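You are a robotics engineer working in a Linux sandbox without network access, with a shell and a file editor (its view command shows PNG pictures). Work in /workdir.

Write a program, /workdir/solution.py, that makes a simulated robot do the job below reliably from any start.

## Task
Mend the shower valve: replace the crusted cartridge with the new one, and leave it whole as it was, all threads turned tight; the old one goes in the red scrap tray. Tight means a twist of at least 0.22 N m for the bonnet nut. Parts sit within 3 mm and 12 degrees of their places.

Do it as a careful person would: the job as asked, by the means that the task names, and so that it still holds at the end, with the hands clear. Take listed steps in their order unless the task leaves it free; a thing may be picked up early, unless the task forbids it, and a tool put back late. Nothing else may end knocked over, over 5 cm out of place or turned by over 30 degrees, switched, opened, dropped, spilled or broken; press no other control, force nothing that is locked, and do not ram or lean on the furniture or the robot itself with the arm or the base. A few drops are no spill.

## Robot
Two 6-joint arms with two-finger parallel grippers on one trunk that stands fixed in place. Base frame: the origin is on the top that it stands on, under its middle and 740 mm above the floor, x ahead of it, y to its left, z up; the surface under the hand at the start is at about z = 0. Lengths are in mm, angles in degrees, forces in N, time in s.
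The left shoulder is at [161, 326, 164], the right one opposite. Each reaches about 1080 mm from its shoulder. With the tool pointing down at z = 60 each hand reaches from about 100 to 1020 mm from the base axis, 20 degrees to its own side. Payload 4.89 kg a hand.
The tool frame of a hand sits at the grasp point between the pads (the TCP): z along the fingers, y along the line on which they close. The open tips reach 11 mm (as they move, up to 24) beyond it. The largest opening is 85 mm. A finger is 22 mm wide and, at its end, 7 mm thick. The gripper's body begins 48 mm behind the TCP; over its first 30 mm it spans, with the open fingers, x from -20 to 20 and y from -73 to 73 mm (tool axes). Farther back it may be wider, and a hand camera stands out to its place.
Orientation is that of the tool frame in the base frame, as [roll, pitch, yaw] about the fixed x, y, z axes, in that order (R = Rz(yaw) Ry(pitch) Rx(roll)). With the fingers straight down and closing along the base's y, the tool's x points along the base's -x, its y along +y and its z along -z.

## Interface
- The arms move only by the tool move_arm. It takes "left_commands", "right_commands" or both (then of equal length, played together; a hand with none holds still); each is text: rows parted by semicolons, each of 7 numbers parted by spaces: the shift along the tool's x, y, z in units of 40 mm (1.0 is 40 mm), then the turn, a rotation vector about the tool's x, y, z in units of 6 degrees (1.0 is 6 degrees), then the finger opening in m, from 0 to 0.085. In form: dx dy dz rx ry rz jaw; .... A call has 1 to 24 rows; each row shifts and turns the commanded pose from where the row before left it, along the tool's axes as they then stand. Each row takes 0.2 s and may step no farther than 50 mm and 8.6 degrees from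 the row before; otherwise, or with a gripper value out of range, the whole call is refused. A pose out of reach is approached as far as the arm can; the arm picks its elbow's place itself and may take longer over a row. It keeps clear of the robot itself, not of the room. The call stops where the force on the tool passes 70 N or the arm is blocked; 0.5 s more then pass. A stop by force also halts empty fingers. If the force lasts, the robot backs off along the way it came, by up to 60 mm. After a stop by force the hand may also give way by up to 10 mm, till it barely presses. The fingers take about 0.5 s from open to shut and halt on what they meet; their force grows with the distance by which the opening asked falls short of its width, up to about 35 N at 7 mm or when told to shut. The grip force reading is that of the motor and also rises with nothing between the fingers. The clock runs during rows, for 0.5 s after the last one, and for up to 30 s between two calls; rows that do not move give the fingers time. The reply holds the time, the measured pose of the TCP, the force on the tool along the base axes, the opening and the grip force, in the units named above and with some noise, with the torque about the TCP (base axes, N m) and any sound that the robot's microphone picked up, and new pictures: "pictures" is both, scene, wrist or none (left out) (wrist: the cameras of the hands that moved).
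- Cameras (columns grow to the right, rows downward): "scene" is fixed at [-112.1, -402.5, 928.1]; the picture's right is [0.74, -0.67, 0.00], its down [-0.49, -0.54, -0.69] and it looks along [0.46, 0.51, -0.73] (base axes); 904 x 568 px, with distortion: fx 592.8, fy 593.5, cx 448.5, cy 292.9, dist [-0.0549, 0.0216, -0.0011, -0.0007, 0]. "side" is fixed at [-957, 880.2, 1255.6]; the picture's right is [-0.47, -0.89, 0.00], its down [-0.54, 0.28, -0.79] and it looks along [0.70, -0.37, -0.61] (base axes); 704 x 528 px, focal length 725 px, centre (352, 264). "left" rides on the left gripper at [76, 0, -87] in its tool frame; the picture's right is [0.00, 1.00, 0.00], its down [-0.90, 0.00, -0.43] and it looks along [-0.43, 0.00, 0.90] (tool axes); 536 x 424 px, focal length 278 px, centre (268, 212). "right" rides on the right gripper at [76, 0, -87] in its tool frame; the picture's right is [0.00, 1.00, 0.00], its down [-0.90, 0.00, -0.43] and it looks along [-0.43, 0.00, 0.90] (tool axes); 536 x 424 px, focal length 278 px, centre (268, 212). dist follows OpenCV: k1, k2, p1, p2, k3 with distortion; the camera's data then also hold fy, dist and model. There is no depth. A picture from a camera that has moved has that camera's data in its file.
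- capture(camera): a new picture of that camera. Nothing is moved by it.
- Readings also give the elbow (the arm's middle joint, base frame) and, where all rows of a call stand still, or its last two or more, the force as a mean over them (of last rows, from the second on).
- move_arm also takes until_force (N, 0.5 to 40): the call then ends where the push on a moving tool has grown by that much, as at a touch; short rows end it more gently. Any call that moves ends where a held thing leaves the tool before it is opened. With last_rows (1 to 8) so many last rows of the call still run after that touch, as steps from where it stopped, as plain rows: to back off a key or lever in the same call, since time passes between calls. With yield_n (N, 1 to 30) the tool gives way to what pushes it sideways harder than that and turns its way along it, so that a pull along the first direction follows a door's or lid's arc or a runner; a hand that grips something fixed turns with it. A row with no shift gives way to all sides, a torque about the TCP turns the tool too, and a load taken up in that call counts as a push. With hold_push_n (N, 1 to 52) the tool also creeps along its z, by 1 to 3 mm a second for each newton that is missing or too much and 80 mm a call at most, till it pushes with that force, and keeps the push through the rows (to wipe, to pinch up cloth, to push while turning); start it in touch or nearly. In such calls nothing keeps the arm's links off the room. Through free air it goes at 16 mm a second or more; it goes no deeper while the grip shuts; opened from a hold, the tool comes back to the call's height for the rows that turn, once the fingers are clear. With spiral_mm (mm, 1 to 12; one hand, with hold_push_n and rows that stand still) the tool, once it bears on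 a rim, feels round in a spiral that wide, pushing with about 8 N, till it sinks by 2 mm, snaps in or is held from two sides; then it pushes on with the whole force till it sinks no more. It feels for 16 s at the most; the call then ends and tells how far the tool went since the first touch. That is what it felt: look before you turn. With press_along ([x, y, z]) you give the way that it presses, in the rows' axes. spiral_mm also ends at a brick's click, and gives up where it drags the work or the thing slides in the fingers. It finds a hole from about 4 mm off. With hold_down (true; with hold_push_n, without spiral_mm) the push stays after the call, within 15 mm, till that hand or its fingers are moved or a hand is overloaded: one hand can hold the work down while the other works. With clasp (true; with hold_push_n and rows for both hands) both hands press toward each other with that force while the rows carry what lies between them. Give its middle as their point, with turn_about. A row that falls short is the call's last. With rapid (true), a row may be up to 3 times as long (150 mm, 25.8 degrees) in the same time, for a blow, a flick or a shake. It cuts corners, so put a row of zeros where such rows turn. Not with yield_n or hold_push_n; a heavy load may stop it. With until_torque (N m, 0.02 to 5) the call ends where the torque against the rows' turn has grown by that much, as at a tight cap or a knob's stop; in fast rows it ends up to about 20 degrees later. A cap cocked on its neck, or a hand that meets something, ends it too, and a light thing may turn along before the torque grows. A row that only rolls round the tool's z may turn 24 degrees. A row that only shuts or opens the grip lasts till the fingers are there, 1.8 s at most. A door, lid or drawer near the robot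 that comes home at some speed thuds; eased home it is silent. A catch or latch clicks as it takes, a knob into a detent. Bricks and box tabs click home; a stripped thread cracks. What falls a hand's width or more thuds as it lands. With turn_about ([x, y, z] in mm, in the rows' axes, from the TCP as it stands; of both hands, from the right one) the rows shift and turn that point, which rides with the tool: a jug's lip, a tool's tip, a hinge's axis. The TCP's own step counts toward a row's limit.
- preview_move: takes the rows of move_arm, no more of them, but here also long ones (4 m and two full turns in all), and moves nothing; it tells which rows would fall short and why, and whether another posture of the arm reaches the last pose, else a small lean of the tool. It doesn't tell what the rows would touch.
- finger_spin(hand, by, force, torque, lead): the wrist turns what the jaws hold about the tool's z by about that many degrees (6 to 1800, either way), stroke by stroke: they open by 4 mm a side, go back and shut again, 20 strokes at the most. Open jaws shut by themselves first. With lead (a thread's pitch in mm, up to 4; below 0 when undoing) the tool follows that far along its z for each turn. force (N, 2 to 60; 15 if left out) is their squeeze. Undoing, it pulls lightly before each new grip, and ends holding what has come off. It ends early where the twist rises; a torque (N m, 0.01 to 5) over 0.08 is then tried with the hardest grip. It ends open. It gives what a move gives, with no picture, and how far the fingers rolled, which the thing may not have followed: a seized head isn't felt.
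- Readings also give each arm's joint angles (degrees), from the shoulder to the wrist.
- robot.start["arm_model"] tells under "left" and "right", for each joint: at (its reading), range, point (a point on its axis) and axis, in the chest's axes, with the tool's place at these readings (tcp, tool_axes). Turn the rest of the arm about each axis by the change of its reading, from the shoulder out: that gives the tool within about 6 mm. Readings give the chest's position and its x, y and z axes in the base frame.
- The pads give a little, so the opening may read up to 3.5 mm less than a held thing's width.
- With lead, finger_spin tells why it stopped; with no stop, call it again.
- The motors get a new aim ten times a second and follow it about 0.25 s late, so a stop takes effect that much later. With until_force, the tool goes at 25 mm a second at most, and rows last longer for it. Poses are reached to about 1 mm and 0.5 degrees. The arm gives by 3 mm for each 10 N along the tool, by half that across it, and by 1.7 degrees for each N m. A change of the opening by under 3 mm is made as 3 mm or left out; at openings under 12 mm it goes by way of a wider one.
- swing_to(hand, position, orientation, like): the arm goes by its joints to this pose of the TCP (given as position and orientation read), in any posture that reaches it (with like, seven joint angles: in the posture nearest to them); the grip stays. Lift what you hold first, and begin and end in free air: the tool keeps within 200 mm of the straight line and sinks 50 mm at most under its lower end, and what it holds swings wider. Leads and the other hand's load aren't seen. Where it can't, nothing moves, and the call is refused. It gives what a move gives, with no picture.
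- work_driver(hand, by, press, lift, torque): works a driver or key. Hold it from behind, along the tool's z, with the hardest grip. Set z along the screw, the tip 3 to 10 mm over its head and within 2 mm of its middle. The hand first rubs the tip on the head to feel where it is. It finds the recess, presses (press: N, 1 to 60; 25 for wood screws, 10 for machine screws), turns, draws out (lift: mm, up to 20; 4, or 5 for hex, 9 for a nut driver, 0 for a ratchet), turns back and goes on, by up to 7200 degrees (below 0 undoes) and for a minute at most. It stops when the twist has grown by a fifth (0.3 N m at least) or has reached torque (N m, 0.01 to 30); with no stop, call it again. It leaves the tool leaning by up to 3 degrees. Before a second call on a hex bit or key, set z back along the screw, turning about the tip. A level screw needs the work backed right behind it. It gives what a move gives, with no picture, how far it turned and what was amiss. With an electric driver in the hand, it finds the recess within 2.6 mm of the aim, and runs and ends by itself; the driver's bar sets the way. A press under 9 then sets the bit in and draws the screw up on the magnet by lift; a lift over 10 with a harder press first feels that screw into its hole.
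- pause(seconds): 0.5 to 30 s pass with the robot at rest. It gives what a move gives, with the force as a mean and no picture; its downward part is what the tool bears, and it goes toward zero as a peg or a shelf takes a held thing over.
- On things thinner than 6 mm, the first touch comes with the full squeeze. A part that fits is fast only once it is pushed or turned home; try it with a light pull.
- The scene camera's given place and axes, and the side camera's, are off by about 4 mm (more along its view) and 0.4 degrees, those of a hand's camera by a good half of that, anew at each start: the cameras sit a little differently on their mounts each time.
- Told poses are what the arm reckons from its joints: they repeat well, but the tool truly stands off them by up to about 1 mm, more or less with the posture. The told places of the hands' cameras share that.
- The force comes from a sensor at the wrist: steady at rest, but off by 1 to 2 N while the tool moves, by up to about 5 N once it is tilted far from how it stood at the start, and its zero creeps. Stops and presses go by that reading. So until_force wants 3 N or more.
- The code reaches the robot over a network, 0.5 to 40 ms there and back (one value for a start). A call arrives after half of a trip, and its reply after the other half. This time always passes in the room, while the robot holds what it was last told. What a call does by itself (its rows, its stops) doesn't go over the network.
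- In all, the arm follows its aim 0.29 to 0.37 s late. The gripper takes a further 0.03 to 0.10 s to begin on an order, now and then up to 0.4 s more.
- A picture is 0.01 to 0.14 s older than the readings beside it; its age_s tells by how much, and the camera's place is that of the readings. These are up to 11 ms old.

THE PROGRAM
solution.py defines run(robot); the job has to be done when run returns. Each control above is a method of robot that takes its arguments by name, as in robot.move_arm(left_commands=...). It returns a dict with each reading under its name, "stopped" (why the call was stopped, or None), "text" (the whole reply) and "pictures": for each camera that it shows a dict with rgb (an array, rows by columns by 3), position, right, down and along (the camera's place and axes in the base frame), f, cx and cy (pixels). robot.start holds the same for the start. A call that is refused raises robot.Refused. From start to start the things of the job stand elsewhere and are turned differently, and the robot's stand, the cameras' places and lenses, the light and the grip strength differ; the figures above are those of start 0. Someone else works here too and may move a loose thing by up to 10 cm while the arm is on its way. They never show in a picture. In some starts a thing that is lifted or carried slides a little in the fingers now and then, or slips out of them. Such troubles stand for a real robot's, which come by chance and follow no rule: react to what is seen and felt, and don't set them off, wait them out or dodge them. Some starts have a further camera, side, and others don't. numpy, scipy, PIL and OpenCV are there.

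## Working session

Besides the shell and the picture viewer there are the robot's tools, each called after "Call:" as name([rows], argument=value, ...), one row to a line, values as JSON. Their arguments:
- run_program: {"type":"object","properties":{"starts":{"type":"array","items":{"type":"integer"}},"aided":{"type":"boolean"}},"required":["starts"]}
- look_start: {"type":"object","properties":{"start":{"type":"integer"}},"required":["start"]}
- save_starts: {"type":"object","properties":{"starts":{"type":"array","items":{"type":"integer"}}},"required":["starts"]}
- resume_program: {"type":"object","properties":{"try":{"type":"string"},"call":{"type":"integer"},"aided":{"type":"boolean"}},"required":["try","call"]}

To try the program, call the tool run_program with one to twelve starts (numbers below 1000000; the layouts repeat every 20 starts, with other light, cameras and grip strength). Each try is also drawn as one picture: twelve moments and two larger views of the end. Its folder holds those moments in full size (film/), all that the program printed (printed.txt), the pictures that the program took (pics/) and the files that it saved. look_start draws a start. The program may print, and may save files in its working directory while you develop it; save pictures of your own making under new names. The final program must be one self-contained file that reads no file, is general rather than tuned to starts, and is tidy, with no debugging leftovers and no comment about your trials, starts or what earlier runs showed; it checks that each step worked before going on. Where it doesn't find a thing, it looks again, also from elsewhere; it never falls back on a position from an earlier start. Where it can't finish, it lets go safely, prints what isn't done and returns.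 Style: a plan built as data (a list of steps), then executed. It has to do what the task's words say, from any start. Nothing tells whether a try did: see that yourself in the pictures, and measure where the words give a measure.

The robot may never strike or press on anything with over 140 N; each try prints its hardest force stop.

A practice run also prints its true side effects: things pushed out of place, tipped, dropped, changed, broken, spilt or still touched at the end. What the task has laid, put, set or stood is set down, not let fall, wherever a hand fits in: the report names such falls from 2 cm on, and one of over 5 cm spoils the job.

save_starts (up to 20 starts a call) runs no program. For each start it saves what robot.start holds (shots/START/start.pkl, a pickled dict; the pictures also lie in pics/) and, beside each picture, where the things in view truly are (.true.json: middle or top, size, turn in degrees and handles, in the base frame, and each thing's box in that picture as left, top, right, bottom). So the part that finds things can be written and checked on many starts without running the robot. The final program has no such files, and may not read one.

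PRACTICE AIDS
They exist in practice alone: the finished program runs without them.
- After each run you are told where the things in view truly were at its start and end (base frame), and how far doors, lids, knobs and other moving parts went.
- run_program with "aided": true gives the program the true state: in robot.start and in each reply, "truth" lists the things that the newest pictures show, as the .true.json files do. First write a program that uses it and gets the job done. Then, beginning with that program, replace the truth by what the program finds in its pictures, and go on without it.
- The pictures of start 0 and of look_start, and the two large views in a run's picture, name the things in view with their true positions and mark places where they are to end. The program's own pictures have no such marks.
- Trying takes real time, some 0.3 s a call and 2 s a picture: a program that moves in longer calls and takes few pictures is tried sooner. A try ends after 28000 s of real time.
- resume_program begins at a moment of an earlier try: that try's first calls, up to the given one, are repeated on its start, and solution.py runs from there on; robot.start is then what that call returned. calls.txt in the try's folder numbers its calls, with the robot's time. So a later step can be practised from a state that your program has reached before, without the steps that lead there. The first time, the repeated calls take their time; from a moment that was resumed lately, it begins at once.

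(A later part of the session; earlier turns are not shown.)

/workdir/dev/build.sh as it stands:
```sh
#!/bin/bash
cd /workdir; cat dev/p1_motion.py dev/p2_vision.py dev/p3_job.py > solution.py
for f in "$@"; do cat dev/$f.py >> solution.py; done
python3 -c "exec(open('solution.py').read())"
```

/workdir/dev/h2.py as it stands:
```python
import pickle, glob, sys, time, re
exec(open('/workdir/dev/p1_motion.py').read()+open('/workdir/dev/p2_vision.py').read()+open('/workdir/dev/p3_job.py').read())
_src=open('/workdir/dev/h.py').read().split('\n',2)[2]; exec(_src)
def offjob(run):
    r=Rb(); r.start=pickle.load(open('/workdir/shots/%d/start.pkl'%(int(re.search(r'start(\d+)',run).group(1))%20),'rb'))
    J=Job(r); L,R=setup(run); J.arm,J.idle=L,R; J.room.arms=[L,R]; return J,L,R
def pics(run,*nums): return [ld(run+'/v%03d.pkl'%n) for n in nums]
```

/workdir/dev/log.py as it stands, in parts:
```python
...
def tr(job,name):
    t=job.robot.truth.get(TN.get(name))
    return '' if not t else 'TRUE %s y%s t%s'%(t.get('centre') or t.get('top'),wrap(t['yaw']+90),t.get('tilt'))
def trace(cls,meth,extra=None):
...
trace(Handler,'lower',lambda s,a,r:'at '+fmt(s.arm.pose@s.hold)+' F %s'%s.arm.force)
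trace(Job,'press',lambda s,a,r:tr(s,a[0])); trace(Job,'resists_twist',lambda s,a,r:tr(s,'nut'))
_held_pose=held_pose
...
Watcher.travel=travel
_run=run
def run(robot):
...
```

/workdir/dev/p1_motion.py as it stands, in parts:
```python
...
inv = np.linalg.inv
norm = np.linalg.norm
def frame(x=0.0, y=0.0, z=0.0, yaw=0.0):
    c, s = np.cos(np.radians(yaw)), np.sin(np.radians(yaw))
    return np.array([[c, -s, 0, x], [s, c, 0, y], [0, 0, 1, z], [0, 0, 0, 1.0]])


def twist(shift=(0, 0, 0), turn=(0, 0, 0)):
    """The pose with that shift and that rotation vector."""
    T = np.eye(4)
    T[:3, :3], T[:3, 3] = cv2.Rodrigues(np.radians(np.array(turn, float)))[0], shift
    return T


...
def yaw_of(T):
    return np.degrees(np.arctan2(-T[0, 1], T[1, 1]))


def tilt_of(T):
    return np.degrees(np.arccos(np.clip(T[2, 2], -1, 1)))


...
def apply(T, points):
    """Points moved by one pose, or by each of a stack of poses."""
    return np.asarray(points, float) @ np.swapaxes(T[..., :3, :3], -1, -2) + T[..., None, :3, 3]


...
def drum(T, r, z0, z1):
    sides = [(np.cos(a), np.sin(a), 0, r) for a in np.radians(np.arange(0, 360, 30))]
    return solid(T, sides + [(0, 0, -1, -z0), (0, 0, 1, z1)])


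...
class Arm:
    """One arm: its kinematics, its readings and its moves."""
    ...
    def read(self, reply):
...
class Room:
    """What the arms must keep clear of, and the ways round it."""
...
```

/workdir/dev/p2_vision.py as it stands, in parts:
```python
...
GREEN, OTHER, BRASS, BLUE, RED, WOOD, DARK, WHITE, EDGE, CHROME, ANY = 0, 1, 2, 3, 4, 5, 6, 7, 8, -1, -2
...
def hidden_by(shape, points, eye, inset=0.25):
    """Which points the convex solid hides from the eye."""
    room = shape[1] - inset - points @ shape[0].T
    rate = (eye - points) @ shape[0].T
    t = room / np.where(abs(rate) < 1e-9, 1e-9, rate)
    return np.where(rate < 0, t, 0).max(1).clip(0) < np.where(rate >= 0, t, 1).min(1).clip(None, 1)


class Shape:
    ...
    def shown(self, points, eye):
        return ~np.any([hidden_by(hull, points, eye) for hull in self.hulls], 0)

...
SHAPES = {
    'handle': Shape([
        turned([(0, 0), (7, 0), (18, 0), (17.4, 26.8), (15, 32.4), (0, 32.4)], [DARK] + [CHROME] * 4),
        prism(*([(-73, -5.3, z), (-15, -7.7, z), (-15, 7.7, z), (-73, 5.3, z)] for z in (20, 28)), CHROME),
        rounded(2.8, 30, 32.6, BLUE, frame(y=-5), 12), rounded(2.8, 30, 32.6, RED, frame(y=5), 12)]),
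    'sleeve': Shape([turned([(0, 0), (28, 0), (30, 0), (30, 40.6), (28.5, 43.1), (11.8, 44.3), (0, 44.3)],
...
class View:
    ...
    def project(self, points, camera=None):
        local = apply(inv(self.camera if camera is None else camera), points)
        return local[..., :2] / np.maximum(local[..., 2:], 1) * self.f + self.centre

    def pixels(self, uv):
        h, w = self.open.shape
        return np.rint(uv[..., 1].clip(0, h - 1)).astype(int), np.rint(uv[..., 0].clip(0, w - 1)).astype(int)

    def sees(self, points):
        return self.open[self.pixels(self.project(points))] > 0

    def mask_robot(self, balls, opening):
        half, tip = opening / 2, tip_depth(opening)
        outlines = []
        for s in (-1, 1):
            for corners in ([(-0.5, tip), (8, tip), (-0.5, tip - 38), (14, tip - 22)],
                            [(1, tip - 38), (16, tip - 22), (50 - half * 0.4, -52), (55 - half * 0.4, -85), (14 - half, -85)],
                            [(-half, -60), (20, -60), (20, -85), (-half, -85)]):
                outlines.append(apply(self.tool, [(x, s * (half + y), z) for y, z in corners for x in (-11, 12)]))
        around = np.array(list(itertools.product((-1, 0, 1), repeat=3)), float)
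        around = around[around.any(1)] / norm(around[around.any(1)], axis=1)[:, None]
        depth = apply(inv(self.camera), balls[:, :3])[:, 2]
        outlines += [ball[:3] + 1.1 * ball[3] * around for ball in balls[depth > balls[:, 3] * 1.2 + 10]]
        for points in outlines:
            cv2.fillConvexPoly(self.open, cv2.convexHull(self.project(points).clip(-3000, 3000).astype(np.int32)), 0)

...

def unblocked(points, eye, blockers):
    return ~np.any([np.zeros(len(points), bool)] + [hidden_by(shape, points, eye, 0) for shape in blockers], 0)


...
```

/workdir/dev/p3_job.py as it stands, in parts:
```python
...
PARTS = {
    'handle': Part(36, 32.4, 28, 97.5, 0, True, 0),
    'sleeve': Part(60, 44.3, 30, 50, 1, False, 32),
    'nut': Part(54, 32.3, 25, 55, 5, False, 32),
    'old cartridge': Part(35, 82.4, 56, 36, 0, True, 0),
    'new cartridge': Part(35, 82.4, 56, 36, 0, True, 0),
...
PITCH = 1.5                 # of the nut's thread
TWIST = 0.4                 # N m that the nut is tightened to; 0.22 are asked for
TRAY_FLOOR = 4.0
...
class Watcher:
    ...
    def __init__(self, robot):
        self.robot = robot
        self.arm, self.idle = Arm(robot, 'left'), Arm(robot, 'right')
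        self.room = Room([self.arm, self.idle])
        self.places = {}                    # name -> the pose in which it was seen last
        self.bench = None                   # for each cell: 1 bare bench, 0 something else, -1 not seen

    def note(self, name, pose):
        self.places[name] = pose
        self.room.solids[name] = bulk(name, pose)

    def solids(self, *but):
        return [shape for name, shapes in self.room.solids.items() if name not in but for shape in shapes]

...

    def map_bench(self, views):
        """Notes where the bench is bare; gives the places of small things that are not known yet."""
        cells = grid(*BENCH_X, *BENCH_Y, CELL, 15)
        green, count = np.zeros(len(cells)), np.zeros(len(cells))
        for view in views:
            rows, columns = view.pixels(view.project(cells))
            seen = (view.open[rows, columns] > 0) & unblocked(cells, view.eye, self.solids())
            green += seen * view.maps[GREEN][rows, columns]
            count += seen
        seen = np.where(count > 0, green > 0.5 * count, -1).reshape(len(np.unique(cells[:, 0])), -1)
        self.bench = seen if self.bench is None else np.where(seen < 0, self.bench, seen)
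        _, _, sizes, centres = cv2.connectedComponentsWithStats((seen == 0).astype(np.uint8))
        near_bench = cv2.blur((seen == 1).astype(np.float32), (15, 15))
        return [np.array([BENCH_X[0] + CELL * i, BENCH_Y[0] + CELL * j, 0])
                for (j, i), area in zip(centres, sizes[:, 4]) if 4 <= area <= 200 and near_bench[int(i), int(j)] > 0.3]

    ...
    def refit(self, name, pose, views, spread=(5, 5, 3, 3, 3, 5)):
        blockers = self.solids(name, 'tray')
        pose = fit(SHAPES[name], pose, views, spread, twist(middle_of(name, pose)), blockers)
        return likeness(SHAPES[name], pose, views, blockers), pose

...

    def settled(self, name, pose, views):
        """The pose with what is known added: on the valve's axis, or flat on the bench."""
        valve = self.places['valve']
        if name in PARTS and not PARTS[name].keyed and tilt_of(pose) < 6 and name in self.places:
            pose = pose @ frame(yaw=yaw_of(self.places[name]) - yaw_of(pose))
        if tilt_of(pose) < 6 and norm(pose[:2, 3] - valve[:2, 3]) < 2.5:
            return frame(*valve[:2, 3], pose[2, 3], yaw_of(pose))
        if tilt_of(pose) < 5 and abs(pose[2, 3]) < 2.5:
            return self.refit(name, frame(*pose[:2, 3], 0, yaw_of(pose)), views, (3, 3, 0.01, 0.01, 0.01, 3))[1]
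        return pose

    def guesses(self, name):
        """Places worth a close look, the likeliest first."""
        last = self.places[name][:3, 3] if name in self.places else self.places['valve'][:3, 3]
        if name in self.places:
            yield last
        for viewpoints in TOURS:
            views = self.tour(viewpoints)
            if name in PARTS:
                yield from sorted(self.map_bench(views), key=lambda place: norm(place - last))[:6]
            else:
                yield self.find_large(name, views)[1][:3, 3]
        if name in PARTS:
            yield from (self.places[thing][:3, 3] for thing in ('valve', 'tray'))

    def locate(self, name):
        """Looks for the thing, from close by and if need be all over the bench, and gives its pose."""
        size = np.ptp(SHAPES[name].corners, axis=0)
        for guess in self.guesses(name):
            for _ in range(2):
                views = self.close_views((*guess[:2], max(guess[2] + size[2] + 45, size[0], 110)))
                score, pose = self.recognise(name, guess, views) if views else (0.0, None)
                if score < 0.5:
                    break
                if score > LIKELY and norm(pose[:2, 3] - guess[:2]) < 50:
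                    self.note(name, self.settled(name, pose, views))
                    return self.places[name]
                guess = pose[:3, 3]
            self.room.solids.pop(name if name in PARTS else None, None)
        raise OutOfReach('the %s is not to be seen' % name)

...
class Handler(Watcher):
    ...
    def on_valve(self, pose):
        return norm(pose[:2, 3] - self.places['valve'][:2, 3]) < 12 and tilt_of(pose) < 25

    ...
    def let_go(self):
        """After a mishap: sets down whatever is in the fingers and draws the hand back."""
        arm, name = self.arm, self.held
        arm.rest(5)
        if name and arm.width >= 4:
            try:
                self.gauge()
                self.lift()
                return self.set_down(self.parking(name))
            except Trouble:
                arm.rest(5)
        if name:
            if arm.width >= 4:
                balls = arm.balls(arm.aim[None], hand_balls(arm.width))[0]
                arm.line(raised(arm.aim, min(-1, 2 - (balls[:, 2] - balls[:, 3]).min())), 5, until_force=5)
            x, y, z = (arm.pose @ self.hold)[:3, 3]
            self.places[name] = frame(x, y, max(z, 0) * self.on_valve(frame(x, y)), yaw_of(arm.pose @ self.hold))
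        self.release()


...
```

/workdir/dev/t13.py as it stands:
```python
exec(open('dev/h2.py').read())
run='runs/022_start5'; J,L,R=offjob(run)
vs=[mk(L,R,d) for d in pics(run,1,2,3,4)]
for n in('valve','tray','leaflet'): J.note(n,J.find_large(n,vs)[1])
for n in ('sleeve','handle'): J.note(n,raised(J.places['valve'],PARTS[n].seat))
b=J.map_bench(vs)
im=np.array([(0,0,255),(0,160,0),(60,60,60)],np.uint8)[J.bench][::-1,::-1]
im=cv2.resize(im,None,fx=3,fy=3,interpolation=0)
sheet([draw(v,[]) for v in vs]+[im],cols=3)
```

View /workdir/dev/a.png

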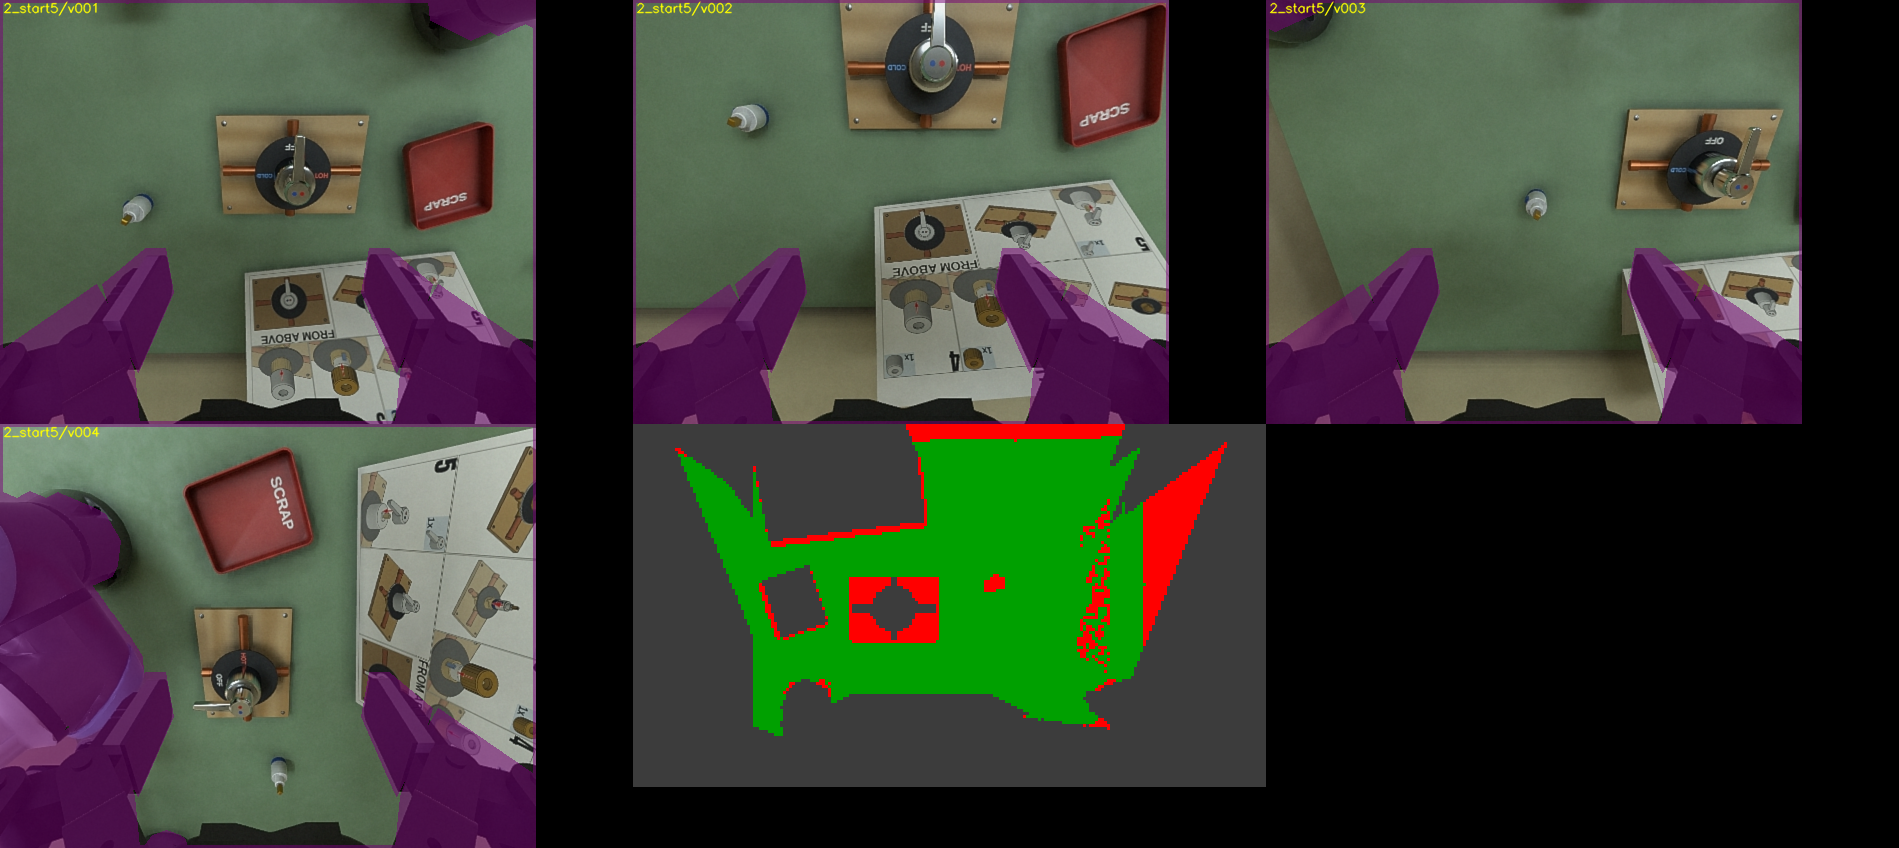

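```bash
cd /workdir && python3 - <<'EOF'
s=open('dev/p2_vision.py').read()
s=s.replace('''        outlines = []
        for s in (-1, 1):''','''        outlines = [apply(self.tool, list(itertools.product((-20, 20), (-24, 24), (-50, -85))))]
        for s in (-1, 1):''')
s=s.replace('''def unblocked(points, eye, blockers):
    return ~np.any([np.zeros(len(points), bool)] + [hidden_by(shape, points, eye, 0) for shape in blockers], 0)''',
'''def unblocked(points, eye, blockers, inset=0.0):
    return ~np.any([np.zeros(len(points), bool)] + [hidden_by(shape, points, eye, inset) for shape in blockers], 0)''')
s+='''

def key_shows(pose, views, blockers):
    """How blue the views are where the new cartridge would have its key (0 to 1)."""
    probes = np.array([(-21.1, y, z) for y in (-2, 0, 2) for z in (28, 31, 34, 37)] + [(-19.5, y, 38.1) for y in (-2, 0, 2)])
    blue = [np.full(3, 0.3)]
    for view in views:
        points = apply(pose, probes[SHAPES['new cartridge'].shown(probes, apply(inv(pose), [view.eye])[0])])
        points = points[view.sees(points) & unblocked(points, view.eye, blockers)]
        blue.append(view.maps[BLUE][view.pixels(view.project(points))])
    return np.concatenate(blue).mean()
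'''
open('dev/p2_vision.py','w').write(s)
s=open('dev/p3_job.py').read()
s=s.replace('''        self.room = Room([self.arm, self.idle])
''','''        self.room = Room([self.arm, self.idle])
        self.room.solids['stands'] = [drum(twist(arm.foot), 80, 0, 20) for arm in self.room.arms]
''')
s=s.replace("def map_bench(self, views):","def map_bench(self, views, missing=None):")
s=s.replace("unblocked(cells, view.eye, self.solids())","unblocked(cells, view.eye, self.solids(missing), -14)")
s=s.replace("self.map_bench(views), key","self.map_bench(views, name), key")
s=s.replace('''            self.room.solids.pop(name if name in PARTS else None, None)
''','')
a=s.index("    def settled("); b=s.index("    def guesses(")
s=s[:a]+'''    def settled(self, name, pose, views):
        """The pose with what is known added: on the valve's axis, at its seat, or flat on the bench."""
        valve, part = self.places['valve'], PARTS.get(name)
        if part and tilt_of(pose) > 6:
            return pose
        if name == 'new cartridge':
            pose = max((pose @ frame(yaw=yaw) for yaw in (0, 90, 180, 270)),
                       key=lambda T: key_shows(T, views, self.solids(name, 'tray')))
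        yaw = yaw_of(self.places[name] if part and not part.keyed else pose)
        if part and norm(pose[:2, 3] - valve[:2, 3]) < 2.5:
            if abs(pose[2, 3] - part.seat) > 2.5:
                return frame(*valve[:2, 3], pose[2, 3], yaw)
            return frame(*valve[:2, 3], part.seat, yaw_of(valve) if name.endswith('cartridge') else yaw)
        if not part or abs(pose[2, 3]) < 2.8:
            return self.refit(name, frame(*pose[:2, 3], 0, yaw), views, (3, 3, 0.01, 0.01, 0.01, 3))[1]
        return pose

'''+s[b:]
s=s.replace('''max(guess[2] + size[2] + 45, size[0], 110)))''','''max(guess[2] + size[2] + 45, size[0], 110)),
                                         3 if name == 'new cartridge' else 2)''')
s=s.replace('''            self.places[name] = frame(x, y, max(z, 0) * self.on_valve(frame(x, y)), yaw_of(arm.pose @ self.hold))''',
'''            self.note(name, frame(x, y, max(z, 0) * self.on_valve(frame(x, y)), yaw_of(arm.pose @ self.hold)))''')
s=s.replace("TWIST = 0.4 ","TWIST = 0.45")
open('dev/p3_job.py','w').write(s)
s=open('dev/log.py').read()
s=s.replace("trace(Job,'resists_twist',lambda s,a,r:tr(s,'nut'))","trace(Job,'resists_twist',lambda s,a,r:tr(s,'nut'))")
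s=s.replace("_run=run","""_play=Arm.play
def play(self,poses,**o):
    t0=self.torque; r=_play(self,poses,**o)
    if 'until_torque' in o: print('      twist',t0,'->',self.torque,'F',self.force)
    return r
Arm.play=play
_run=run""")
open('dev/log.py','w').write(s)
EOF
python3 dev/t13.py; dev/build.sh spy log
```

```text
(no output)
```

Call:
run_program(starts=[5,0,9,12], aided=true)

```text
start 5: the program ran to its end; ended at 768 s after 452 calls; force stops 0; side effects: none; picture: runs/023_start5/film.png
truly, at the start (base frame, mm): new cartridge middle [375.0, -76.0, 41.0], turned -30.0 degrees; lever handle middle [281.0, 190.0, 113.0], turned -90.0 degrees; trim sleeve middle [310.0, 190.0, 72.0], turned -90.0 degrees; red scrap tray top [328.0, 459.0, 4.0], turned -72.0 degrees; scrap tray middle [328.0, 459.0, 15.0], turned -72.0 degrees; leaflet middle [604.0, 324.0, 133.0], turned -83.0 degrees; green coil middle [510.0, 731.0, 14.0], turned -173.0 degrees
truly, at the end (base frame, mm): new cartridge middle [309.0, 190.0, 77.0], turned -90.0 degrees; lever handle middle [282.0, 190.0, 114.0], turned -90.0 degrees; trim sleeve middle [310.0, 190.0, 72.0], turned -87.0 degrees; crusted cartridge middle [326.0, 461.0, 45.0], turned -140.0 degrees; red scrap tray top [328.0, 459.0, 4.0], turned -72.0 degrees; scrap tray middle [328.0, 459.0, 15.0], turned -72.0 degrees; leaflet middle [604.0, 324.0, 133.0], turned -83.0 degrees
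-67.59  -1.02], [2]) -> (0.97, <502.4 -68.1 -1.0 y-0 t0>)  [c355 v82 0.2s] 
    locate(sleeve) -> <502.3 -68.3 -0.0 y-1 t0>  [c355 v82 0.7s] mid [502.28 -68.31  22.15] TRUE [502.0, -69.0, 22.0] y-1.0 t0
    choose_grasps(sleeve, <502.3 -68.3 -0.0 y-1 t0>, [12]) -> [22]  [c355 v82 0.3s] tool <502.3 -68.3 30.0 y89 t0> w60
      held 0.87 0.93 moved [-3.69 -0.14  3.97] tilt 0.9 w 59.6 v85 <502.4 -68.3 21.7 y-1 t0>
  trouble: the sleeve has slid in the fingers
    lower(-6.00, 5) -> True  [c372 v88 0.0s] at <455.8 -24.0 -4.0 y-0 t0> F [ 0.6 -0.3  1.5]
    let_go() -> None  [c375 v89 0.5s] 
    recognise(sleeve, [456. -24.   0.], [2]) -> (0.95, <455.9 -27.3 -1.1 y0 t0>)  [c382 v91 0.0s] 
    locate(sleeve) -> <456.2 -27.3 -0.0 y-1 t0>  [c382 v91 0.2s] mid [456.2  -27.34  22.15] TRUE [456.0, -28.0, 22.0] y2.0 t0
    choose_grasps(sleeve, <456.2 -27.3 -0.0 y-1 t0>, [12]) -> [22]  [c382 v91 0.3s] tool <456.2 -27.3 30.0 y179 t0> w60
    lower(46.00, 10) -> True  [c395 v95 0.0s] at <310.5 190.9 51.4 y0 t0> F [ 1.1 -0.3  1.9]
    recognise(sleeve, [309.82 190.57  51.  ], [2]) -> (0.95, <310.7 191.2 50.2 y-0 t2>)  [c403 v97 0.0s] 
    locate(sleeve) -> <309.8 190.6 50.0 y0 t0>  [c403 v97 0.2s] mid [309.82 190.57  72.15] TRUE [310.0, 190.0, 73.0] y3.0 t0
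    choose_grasps(sleeve, <309.8 190.6 50.0 y0 t0>, [1]) -> [22]  [c403 v97 0.1s] tool <309.8 190.6 80.0 y-90 t0> w60
   [407 712s move_arm] heard: snap
    press(sleeve, <309.8 190.6 50.0 y0 t0>) -> 50.13  [c408 v97 0.2s] TRUE [310.0, 190.0, 72.0] y3.0 t0
put the handle back
    recognise(handle, [299.24 -24.25  -0.  ], [2]) -> (0.93, <299.9 -24.3 -1.0 y1 t1>)  [c414 v99 0.0s] 
    locate(handle) -> <299.4 -24.2 -0.0 y0 t0>  [c414 v99 0.2s] mid [271.89 -24.4   16.3 ] TRUE [271.0, -25.0, 16.0] y0.0 t0
    choose_grasps(handle, <299.4 -24.2 -0.0 y0 t0>, [1]) -> [8]  [c414 v99 0.1s] tool <299.4 -24.2 28.0 y0 t0> w36
    lower(92.50, 10) -> True  [c427 v103 0.0s] at <309.9 191.1 97.6 y0 t0> F [0.4 0.1 1.7]
    recognise(handle, [309.82 190.57  97.5 ], [2]) -> (0.94, <310.4 190.3 96.8 y0 t2>)  [c435 v105 0.0s] 
    locate(handle) -> <309.8 190.6 97.5 y0 t0>  [c435 v105 0.2s] mid [282.32 190.47 113.8 ] TRUE [282.0, 190.0, 114.0] y0.0 t1
    choose_grasps(handle, <309.8 190.6 97.5 y0 t0>, [1]) -> [8]  [c435 v105 0.0s] tool <309.8 190.6 125.5 y0 t0> w36
    press(handle, <309.8 190.6 97.5 y0 t0>) -> 96.90  [c440 v105 0.1s] TRUE [282.0, 190.0, 114.0] y0.0 t1
take the hands clear
the valve is mended
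calls 452 time 768.3 cpu 34

start 0: the program ran to its end; ended at 424 s after 73 calls; force stops 0; side effects: none; picture: runs/023_start0/film.png
truly, at the start (base frame, mm): new cartridge middle [189.0, -6.0, 41.0], turned -137.0 degrees; lever handle middle [182.0, 190.0, 113.0], turned -90.0 degrees; trim sleeve middle [210.0, 190.0, 72.0], turned -90.0 degrees; red scrap tray top [240.0, 428.0, 4.0], turned -74.0 degrees; green coil middle [410.0, 730.0, 14.0], turned -173.0 degrees; leaflet middle [508.0, 85.0, 133.0], turned -76.0 degrees; scrap tray middle [240.0, 428.0, 15.0], turned -74.0 degrees
truly, at the end (base frame, mm): new cartridge middle [189.0, -6.0, 41.0], turned -137.0 degrees; lever handle middle [182.0, 190.0, 113.0], turned -90.0 degrees; trim sleeve middle [210.0, 190.0, 72.0], turned -90.0 degrees; red scrap tray top [240.0, 428.0, 4.0], turned -74.0 degrees
0.0 y-0 t0> 3.0s
      travel False <350.0 399.7 450.3 y-90 t0> -> <260.0 -80.0 380.0 y-0 t0> 3.4s
    find_large(valve, [1]) -> (0.72, <210.0 192.7 -0.3 y-180 t0>)  [c66 v14 1.1s] 
    find_large(tray, [1]) -> (0.62, <239.4 429.8 -0.4 y16 t0>)  [c66 v14 0.8s] 
    find_large(leaflet, [1]) -> (0.85, <414.7 64.5 -0.2 y14 t0>)  [c66 v14 0.2s] 
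      travel False <350.3 400.2 380.1 y-90 t0> -> <210.0 192.7 174.7 y-90 t0> 3.0s
      travel False <350.3 400.2 380.1 y-90 t0> -> <210.0 192.7 174.7 y-120 t0> 2.9s
      travel False <350.3 400.2 380.1 y-90 t0> -> <210.0 192.7 174.7 y-60 t0> 3.0s
      travel False <350.3 400.2 380.1 y-90 t0> -> <210.0 192.7 174.7 y-150 t0> 2.8s
    calibrate([1]) raised, calls 66-66 <210.0 192.7 -0.3 y-180 t0> mount [ 1.3  0.3 -0.1]
  trouble: the valve cannot be seen from close by
    let_go() -> None  [c68 v14 0.0s] 
      travel False <350.3 400.2 450.1 y-90 t0> -> <99.6 190.9 680.0 y-45 t0> 3.7s
    change_arms() raised, calls 68-68 
  and then: the left arm cannot be folded away
      travel False <350.3 400.2 450.1 y-90 t0> -> <250.0 150.0 380.0 y-0 t0> 3.0s
      travel False <350.3 400.2 450.1 y-90 t0> -> <400.0 150.0 380.0 y-0 t0> 3.1s
      travel False <350.3 400.2 450.1 y-90 t0> -> <260.0 -80.0 380.0 y-0 t0> 3.8s
    find_large(valve, [1]) -> (0.72, <210.2 193.0 -0.3 y-180 t0>)  [c71 v15 1.1s] 
    find_large(tray, [1]) -> (0.61, <239.7 429.7 -0.4 y17 t0>)  [c71 v15 0.8s] 
    find_large(leaflet, [1]) -> (0.86, <414.9 64.4 -0.0 y14 t0>)  [c71 v15 0.2s] 
      travel False <350.0 399.9 380.6 y-90 t0> -> <210.2 193.0 174.7 y-90 t0> 2.9s
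      travel False <350.0 399.9 380.6 y-90 t0> -> <210.2 193.0 174.7 y-60 t0> 3.1s
      travel False <350.0 399.9 380.6 y-90 t0> -> <210.2 193.0 174.7 y-120 t0> 2.9s
      travel False <350.0 399.9 380.6 y-90 t0> -> <210.2 193.0 174.7 y-30 t0> 3.0s
    calibrate([1]) raised, calls 71-71 <210.2 193.0 -0.3 y-180 t0> mount [ 1.3  0.3 -0.1]
  trouble: the valve cannot be seen from close by
    let_go() -> None  [c73 v15 0.0s] 
      travel False <349.9 400.0 450.6 y-90 t0> -> <99.6 190.9 680.0 y-45 t0> 3.5s
    change_arms() raised, calls 73-73 
  and then: the left arm cannot be folded away
NOT DONE: find the valve and the scrap tray; find the new cartridge; take the handle off; take the sleeve off; unscrew the bonnet nut; put the crusted cartridge in the scrap tray; put the new cartridge in; screw the bonnet nut on tight; put the sleeve back; put the handle back
calls 73 time 424.0 cpu 335

start 9: the program ran to its end; ended at 866 s after 445 calls; force stops 0; side effects: none; picture: runs/023_start9/film.png
truly, at the start (base frame, mm): new cartridge middle [157.0, -318.0, 41.0], turned -45.0 degrees; lever handle middle [282.0, -110.0, 113.0], turned -90.0 degrees; trim sleeve middle [310.0, -110.0, 72.0], turned -90.0 degrees; red scrap tray top [201.0, 170.0, 4.0], turned -78.0 degrees; leaflet middle [554.0, -196.0, 133.0], turned -100.0 degrees
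truly, at the end (base frame, mm): new cartridge middle [308.0, -110.0, 77.0], turned -88.0 degrees; lever handle middle [327.0, -328.0, 16.0], turned -90.0 degrees; bonnet nut middle [527.0, 124.0, 27.0], turned 90.0 degrees; trim sleeve middle [400.0, 104.0, 22.0], turned -90.0 degrees; crusted cartridge middle [200.0, 170.0, 45.0], turned -78.0 degrees; red scrap tray top [201.0, 170.0, 4.0], turned -78.0 degrees; green coil middle [510.0, 431.0, 14.0], turned -173.0 degrees; leaflet middle [554.0, -196.0, 133.0], turned -100.0 degrees; scrap tray middle [201.0, 170.0, 15.0], turned -78.0 degrees
] hardest press of base, trunk or arm so far: 107 N
    recognise(nut, [511.53 124.22  28.02], [2]) -> (0.94, <511.6 124.1 28.0 y-0 t89>)  [c431 v107 0.0s] 
    locate(nut) -> <511.6 124.1 28.0 y-0 t89>  [c431 v107 0.2s] mid [527.7  124.07  28.27] TRUE [527.0, 124.0, 27.0] y-180.0 t90
    choose_grasps(nut, <511.6 124.1 28.0 y-0 t89>, [180]) -> [186]  [c431 v107 16.5s] tool <538.0 125.9 34.2 y-0 t61> w54
   [433 835s move_arm] the left wrist leant on something, up to 58 N | hardest press of base, trunk or arm so far: 107 N
  trouble: stopped in row 18 (left hand): the arm was blocked (hand on something outside); the commanded pose is now the measured one
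   [434 836s move_arm] hardest press of base, trunk or arm so far: 107 N
   [435 838s move_arm] the left wrist leant on something, up to 59 N | hardest press of base, trunk or arm so far: 107 N
    let_go() raised, calls 433-435 
  and then: stopped in row 4 (left hand): the arm was blocked (hand on something outside); the commanded pose is now the measured one
   [437 840s move_arm] the left wrist leant on something, up to 11 N | hardest press of base, trunk or arm so far: 107 N
   [438 841s move_arm] hardest press of base, trunk or arm so far: 107 N
   [440 844s move_arm] hardest press of base, trunk or arm so far: 107 N
   [441 845s move_arm] hardest press of base, trunk or arm so far: 107 N
    recognise(nut, [511.56 124.06  28.02], [2]) -> (0.94, <511.8 123.8 27.5 y-0 t89>)  [c441 v109 0.0s] 
    locate(nut) -> <511.8 123.8 27.5 y-0 t89>  [c441 v109 0.2s] mid [527.95 123.72  27.74] TRUE [527.0, 124.0, 27.0] y-180.0 t90
    choose_grasps(nut, <511.8 123.8 27.5 y-0 t89>, [180]) -> [181]  [c441 v109 14.6s] tool <538.2 125.4 33.7 y-0 t60> w54
   [443 863s move_arm] the left wrist leant on something, up to 35 N | hardest press of base, trunk or arm so far: 107 N
  trouble: stopped in row 18 (left hand): the arm was blocked (hand on something outside); the commanded pose is now the measured one
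   [444 865s move_arm] the left wrist leant on something, up to 5 N | hardest press of base, trunk or arm so far: 107 N
   [445 866s move_arm] the left wrist leant on something, up to 66 N | hardest press of base, trunk or arm so far: 107 N
    let_go() raised, calls 443-445 
  and then: stopped in row 2 (left hand): the arm was blocked (hand on something outside); the commanded pose is now the measured one
NOT DONE: screw the bonnet nut on tight; put the sleeve back; put the handle back
calls 445 time 865.8 cpu 236

start 12: the program ran to its end; ended at 735 s after 394 calls; force stops 0; side effects: none; picture: runs/023_start12/film.png
truly, at the start (base frame, mm): new cartridge middle [201.0, -65.0, 41.0], turned 122.0 degrees; lever handle middle [282.0, -110.0, 113.0], turned -90.0 degrees; trim sleeve middle [310.0, -110.0, 72.0], turned -90.0 degrees; red scrap tray top [172.0, 117.0, 4.0], turned -74.0 degrees; leaflet middle [645.0, -122.0, 133.0], turned -93.0 degrees
truly, at the end (base frame, mm): new cartridge middle [309.0, -110.0, 77.0], turned -90.0 degrees; lever handle middle [282.0, -110.0, 114.0], turned -90.0 degrees; trim sleeve middle [310.0, -110.0, 72.0], turned -90.0 degrees; crusted cartridge middle [170.0, 117.0, 45.0], turned -74.0 degrees; red scrap tray top [172.0, 117.0, 4.0], turned -74.0 degrees; green coil middle [510.0, 431.0, 14.0], turned -173.0 degrees
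 [310.0, -110.0, 71.0] y-48.0 t0
   [306 611s finger_spin] fingers rolled: 57.0 | strokes: 4 | stopped: the twist at the wrist rose to the torque asked for
      twist [0.24 0.03 0.04] -> [ 0.14 -0.06  0.09] F [-1.5  1.   1.9]
    resists_twist() -> True  [c310 v75 0.0s] TRUE [310.0, -110.0, 71.0] y-52.0 t0
    choose_grasps(nut, <310.0 -109.5 61.5 y0 t0>, [1]) -> [22]  [c311 v75 0.1s] tool <310.0 -109.5 86.5 y-135 t0> w54
    press(nut, <310.0 -109.5 61.5 y0 t0>) -> 54.83  [c316 v75 0.1s] TRUE [310.0, -110.0, 71.0] y-52.0 t0
put the sleeve back
    recognise(sleeve, [360.36 103.56   0.  ], [2]) -> (0.96, <360.3 104.5 0.2 y-0 t1>)  [c322 v77 0.0s] 
    locate(sleeve) -> <360.2 103.7 0.0 y0 t0>  [c322 v77 0.3s] mid [360.25 103.66  22.15] TRUE [360.0, 104.0, 22.0] y0.0 t0
    choose_grasps(sleeve, <360.2 103.7 0.0 y0 t0>, [12]) -> [22]  [c322 v77 0.3s] tool <360.2 103.7 30.0 y-30 t0> w60
    lower(46.00, 10) -> True  [c335 v81 0.0s] at <310.6 -110.0 51.4 y0 t0> F [-0.3 -0.6  0.7]
    recognise(sleeve, [ 309.96 -109.52   51.  ], [2]) -> (0.94, <309.9 -110.0 51.4 y-1 t1>)  [c343 v83 0.0s] 
    locate(sleeve) -> <310.0 -109.5 50.0 y0 t0>  [c343 v83 0.2s] mid [ 309.96 -109.52   72.15] TRUE [310.0, -110.0, 73.0] y0.0 t0
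    choose_grasps(sleeve, <310.0 -109.5 50.0 y0 t0>, [1]) -> [22]  [c343 v83 0.1s] tool <310.0 -109.5 80.0 y60 t0> w60
   [347 666s move_arm] heard: snap
    press(sleeve, <310.0 -109.5 50.0 y0 t0>) -> 49.93  [c348 v83 0.1s] TRUE [310.0, -110.0, 72.0] y0.0 t0
put the handle back
    recognise(handle, [ 356.45 -327.96    0.  ], [2]) -> (0.88, <356.4 -329.2 0.6 y-1 t2>)  [c355 v85 0.0s] 
    locate(handle) -> <356.5 -328.1 0.0 y-0 t0>  [c355 v85 0.3s] mid [ 328.99 -327.86   16.3 ] TRUE [328.0, -328.0, 16.0] y0.0 t0
    choose_grasps(handle, <356.5 -328.1 0.0 y-0 t0>, [1]) -> [10]  [c355 v85 0.1s] tool <356.5 -328.1 28.0 y-0 t0> w36
    lower(92.50, 10) -> True  [c369 v89 0.0s] at <310.6 -109.6 97.7 y0 t0> F [ 0.2 -0.4  0.9]
    recognise(handle, [ 309.96 -109.52   97.5 ], [2]) -> (0.94, <310.1 -110.1 98.3 y0 t1>)  [c377 v91 0.0s] 
    locate(handle) -> <310.0 -109.5 97.5 y0 t0>  [c377 v91 0.2s] mid [ 282.46 -109.72  113.8 ] TRUE [282.0, -110.0, 114.0] y0.0 t0
    choose_grasps(handle, <310.0 -109.5 97.5 y0 t0>, [1]) -> [10]  [c377 v91 0.1s] tool <310.0 -109.5 125.5 y0 t0> w36
    press(handle, <310.0 -109.5 97.5 y0 t0>) -> 97.40  [c382 v91 0.1s] TRUE [282.0, -110.0, 114.0] y0.0 t0
take the hands clear
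the valve is mended
calls 394 time 734.8 cpu 40
```

```bash
cd /workdir && head -24 runs/023_start0/printed.txt | cut -c1-200; echo; grep -n -B3 -A40 "screw the bonnet nut on" runs/023_start9/printed.txt | head -70 | cut -c1-220; grep -n -E "trouble|held|confirm|travel" runs/023_start12/printed.txt | cut -c1-200;  grep -n -A16 "screw the bonnet nut on" runs/023_start12/printed.txt | cut -c1-200
```

```text
clear the idle arm away
    change_arms() -> None  [c4 v0 0.0s] 
find the valve and the scrap tray
    find_large(valve, [4]) -> (0.68, <205.4 190.1 -0.4 y0 t0>)  [c16 v4 4.1s] 
    find_large(tray, [4]) -> (0.62, <238.9 429.8 -0.7 y16 t0>)  [c16 v4 2.9s] 
    find_large(leaflet, [4]) -> (0.94, <411.1 63.0 1.1 y14 t1>)  [c16 v4 0.7s] 
      travel False <350.2 400.2 379.6 y-90 t0> -> <205.4 190.1 174.6 y-90 t0> 3.0s
      travel False <350.2 400.2 379.6 y-90 t0> -> <205.4 190.1 174.6 y-60 t0> 3.2s
      travel False <350.2 400.2 379.6 y-90 t0> -> <205.4 190.1 174.6 y-120 t0> 3.0s
      travel False <350.2 400.2 379.6 y-90 t0> -> <205.4 190.1 174.6 y-30 t0> 3.2s
    calibrate([4]) raised, calls 16-16 <205.4 190.1 -0.4 y0 t0> mount [ 1.3  0.3 -0.1]
  trouble: the valve cannot be seen from close by
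    let_go() -> None  [c18 v4 0.0s] 
      travel False <350.1 400.2 449.6 y-90 t0> -> <99.6 190.9 680.0 y-45 t0> 3.8s
    change_arms() raised, calls 18-18 
  and then: the left arm cannot be folded away
      travel False <350.1 400.2 449.6 y-90 t0> -> <250.0 150.0 380.0 y-0 t0> 3.2s
      travel False <350.1 400.2 449.6 y-90 t0> -> <400.0 150.0 380.0 y-0 t0> 3.3s
      travel False <350.1 400.2 449.6 y-90 t0> -> <260.0 -80.0 380.0 y-0 t0> 3.9s
    find_large(valve, [1]) -> (0.71, <209.8 192.4 -0.4 y-180 t0>)  [c21 v5 1.2s] 
    find_large(tray, [1]) -> (0.62, <239.3 429.7 -0.4 y16 t0>)  [c21 v5 0.8s] 
    find_large(leaflet, [1]) -> (0.86, <414.4 64.5 -0.3 y14 t0>)  [c21 v5 0.2s] 
      travel False <349.9 399.8 380.1 y-90 t0> -> <209.8 192.4 174.6 y-90 t0> 3.0s
      travel False <349.9 399.8 380.1 y-90 t0> -> <209.8 192.4 174.6 y-60 t0> 3.0s

54-    locate(new cartridge) -> <310.3 -109.5 36.0 y0 t0>  [c268 v65 6.7s] mid [ 308.54 -109.53   77.2 ] TRUE [308.0, -110.0, 77.0] y2.0 t0
55-    choose_grasps(new cartridge, <310.3 -109.5 36.0 y0 t0>, [1]) -> [10]  [c268 v65 0.1s] tool <310.3 -109.5 92.0 y0 t0> w35
56-    press(new cartridge, <310.3 -109.5 36.0 y0 t0>) -> 35.40  [c273 v65 0.1s] TRUE [308.0, -110.0, 77.0] y2.0 t0
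57:screw the bonnet nut on tight
58-    recognise(nut, [529.34 119.25   0.  ], [2]) -> (0.90, <528.9 119.7 1.0 y1 t0>)  [c279 v67 0.0s] 
59-    locate(nut) -> <529.1 119.8 0.0 y1 t0>  [c279 v67 0.3s] mid [529.12 119.79  16.15] TRUE [529.0, 119.0, 16.0] y-30.0 t0
60-    choose_grasps(nut, <529.1 119.8 0.0 y1 t0>, [12]) -> [21]  [c279 v67 0.3s] tool <529.1 119.8 25.0 y61 t0> w54
61-  trouble: stopped in row 6 (left hand): the held thing left the tool; the commanded pose is now the measured one
62-    let_go() -> None  [c292 v70 0.0s] 
63-    recognise(nut, [528.18 118.99   0.  ], [2]) -> (0.90, <445.9 180.6 32.6 y179 t180>)  [c298 v72 1.3s] 
64-    recognise(nut, [445.85 180.55  32.61], [2]) -> (0.92, <446.3 180.3 32.8 y-174 t180>)  [c304 v74 1.3s] 
65-    locate(nut) -> <446.3 180.3 32.8 y-174 t180>  [c304 v74 3.0s] mid [446.2  180.24  16.65] TRUE [446.0, 180.0, 16.0] y-40.0 t180
66-    choose_grasps(nut, <446.3 180.3 32.8 y-174 t180>, [180]) -> [371]  [c304 v74 22.5s] tool <446.2 180.3 28.7 y66 t0> w54
67-    lower(26.30, 5) -> True  [c317 v78 0.0s] at <527.9 120.1 32.7 y-180 t180> F [1.  0.5 1.4]
68-    recognise(nut, [528.  120.   32.3], [2]) -> (0.92, <527.9 120.2 32.8 y177 t180>)  [c326 v81 0.0s] 
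69-    locate(nut) -> <527.9 120.2 32.8 y177 t180>  [c326 v81 0.2s] mid [527.76 120.15  16.69] TRUE [528.0, 120.0, 16.0] y-45.0 t180
70-    choose_grasps(nut, <527.9 120.2 32.8 y177 t180>, [180]) -> [413]  [c326 v81 25.6s] tool <516.9 120.7 29.8 y177 t40> w54
71-    lower(21.00, 5) -> True  [c340 v85 0.0s] at <528.8 136.2 26.7 y-90 t90> F [0.8 2.6 1.5]
72-    recognise(nut, [527.98 136.15  27.  ], [2]) -> (0.95, <535.0 135.8 27.1 y-90 t90>)  [c349 v88 1.2s] 
73-    locate(nut) -> <535.0 135.8 27.1 y-90 t90>  [c349 v88 1.4s] mid [534.9  119.66  27.19] TRUE [535.0, 120.0, 27.0] y90.0 t90
74-    choose_grasps(nut, <535.0 135.8 27.1 y-90 t90>, [180]) -> [193]  [c349 v88 16.3s] tool <534.9 119.7 27.2 y-90 t0> w54
75-    lower(21.00, 5) -> True  [c362 v92 0.0s] at <511.9 119.9 27.0 y-0 t90> F [0.3 0.5 0.7]
76-    recognise(nut, [511.85 119.98  27.  ], [2]) -> (0.95, <511.7 124.0 27.1 y-0 t89>)  [c371 v95 0.0s] 
77-    locate(nut) -> <511.7 124.0 27.1 y-0 t89>  [c371 v95 0.2s] mid [527.84 124.    27.39] TRUE [527.0, 124.0, 27.0] y-180.0 t90
78-    choose_grasps(nut, <511.7 124.0 27.1 y-0 t89>, [180]) -> [176]  [c371 v95 15.2s] tool <538.1 125.4 33.4 y-0 t60> w54
79-   [373 654s move_arm] the left wrist leant on something, up to 49 N | hardest press of base, trunk or arm so far: 48 N
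80-  trouble: stopped in row 17 (left hand): the arm was blocked (hand on something outside); the commanded pose is now the measured one
81-   [374 655s move_arm] hardest press of base, trunk or arm so far: 48 N
82-   [375 656s move_arm] the left wrist leant on something, up to 50 N | hardest press of base, trunk or arm so far: 48 N
83-    let_go() raised, calls 373-375 
84-  and then: stopped in row 4 (left hand): the arm was blocked (hand on something outside); the commanded pose is now the measured one
85-   [377 659s move_arm] the left wrist leant on something, up to 14 N | hardest press of base, trunk or arm so far: 48 N
86-   [378 660s move_arm] hardest press of base, trunk or arm so far: 48 N
87-   [380 663s move_arm] hardest press of base, trunk or arm so far: 48 N
88-   [381 664s move_arm] hardest press of base, trunk or arm so far: 48 N
89-    recognise(nut, [511.69 124.03  27.09], [2]) -> (0.94, <512.0 124.2 27.5 y0 t89>)  [c381 v97 0.0s] 
90-    locate(nut) -> <512.0 124.2 27.5 y0 t89>  [c381 v97 0.2s] mid [528.19 124.18  27.77] TRUE [527.0, 124.0, 27.0] y-180.0 t90
91-    choose_grasps(nut, <512.0 124.2 27.5 y0 t89>, [180]) -> [176]  [c381 v97 14.8s] tool <538.5 125.7 33.8 y-0 t60> w54
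92-   [383 683s move_arm] the left wrist leant on something, up to 44 N | hardest press of base, trunk or arm so far: 48 N
93-  trouble: stopped in row 17 (left hand): the arm was blocked (hand on something outside); the commanded pose is now the measured one
94-   [384 685s move_arm] hardest press of base, trunk or arm so far: 48 N
95-   [385 687s move_arm] the left wrist leant on something, up to 32 N | hardest press of base, trunk or arm so far: 48 N
96-    let_go() raised, calls 383-385 
97-  and then: stopped in row 4 (left hand): the arm was blocked (hand on something outside); the commanded pose is now the measured one
--
173-   [445 866s move_arm] the left wrist leant on something, up to 66 N | hardest press of base, trunk or arm so far: 107 N
174-    let_go() raised, calls 443-445 
175-  and then: stopped in row 2 (left hand): the arm was blocked (hand on something outside); the commanded pose is now the measured one
176:NOT DONE: screw the bonnet nut on tight; put the sleeve back; put the handle back
177-calls 445 time 865.8 cpu 236
56:screw the bonnet nut on tight
57-    recognise(nut, [473.32 -87.64   0.  ], [2]) -> (0.90, <472.9 -87.8 -0.0 y-2 t1>)  [c272 v67 0.0s] 
58-    locate(nut) -> <473.2 -87.8 -0.0 y-1 t0>  [c272 v67 0.3s] mid [473.16 -87.81  16.15] TRUE [473.0, -88.0, 16.0] y-31.0 t0
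59-    choose_grasps(nut, <473.2 -87.8 -0.0 y-1 t0>, [12]) -> [22]  [c272 v67 0.3s] tool <473.2 -87.8 25.0 y44 t0> w54
60-    lower(55.00, 10) -> True  [c285 v71 0.0s] at <310.3 -109.6 60.6 y-0 t0> F [-0.8  0.1  0.8]
61-    recognise(nut, [ 309.96 -109.52   60.  ], [2]) -> (0.88, <310.5 -109.5 61.5 y-3 t1>)  [c293 v73 0.0s] 
62-    locate(nut) -> <310.0 -109.5 61.5 y0 t0>  [c293 v73 0.2s] mid [ 309.96 -109.52   77.6 ] TRUE [310.0, -110.0, 76.0] y-30.0 t0
63-    choose_grasps(nut, <310.0 -109.5 61.5 y0 t0>, [1]) -> [22]  [c293 v73 0.1s] tool <310.0 -109.5 86.5 y-30 t0> w54
64-   [299 556s finger_spin] fingers rolled: 1070.0 | strokes: 7
65-   [301 579s finger_spin] fingers rolled: 33.0 | strokes: 2 | stopped: the twist at the wrist rose to the torque asked for
66-      twist [ 0.47 -0.54 -0.2 ] -> [ 0.24 -0.66  0.29] F [-3.1  2.9  0.1]
67-    resists_twist() -> False  [c305 v75 0.0s] TRUE [310.0, -110.0, 71.0] y-48.0 t0
68-   [306 611s finger_spin] fingers rolled: 57.0 | strokes: 4 | stopped: the twist at the wrist rose to the torque asked for
69-      twist [0.24 0.03 0.04] -> [ 0.14 -0.06  0.09] F [-1.5  1.   1.9]
70-    resists_twist() -> True  [c310 v75 0.0s] TRUE [310.0, -110.0, 71.0] y-52.0 t0
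71-    choose_grasps(nut, <310.0 -109.5 61.5 y0 t0>, [1]) -> [22]  [c311 v75 0.1s] tool <310.0 -109.5 86.5 y-135 t0> w54
72-    press(nut, <310.0 -109.5 61.5 y0 t0>) -> 54.83  [c316 v75 0.1s] TRUE [310.0, -110.0, 71.0] y-52.0 t0
```

View /workdir/runs/023_start9/film.png

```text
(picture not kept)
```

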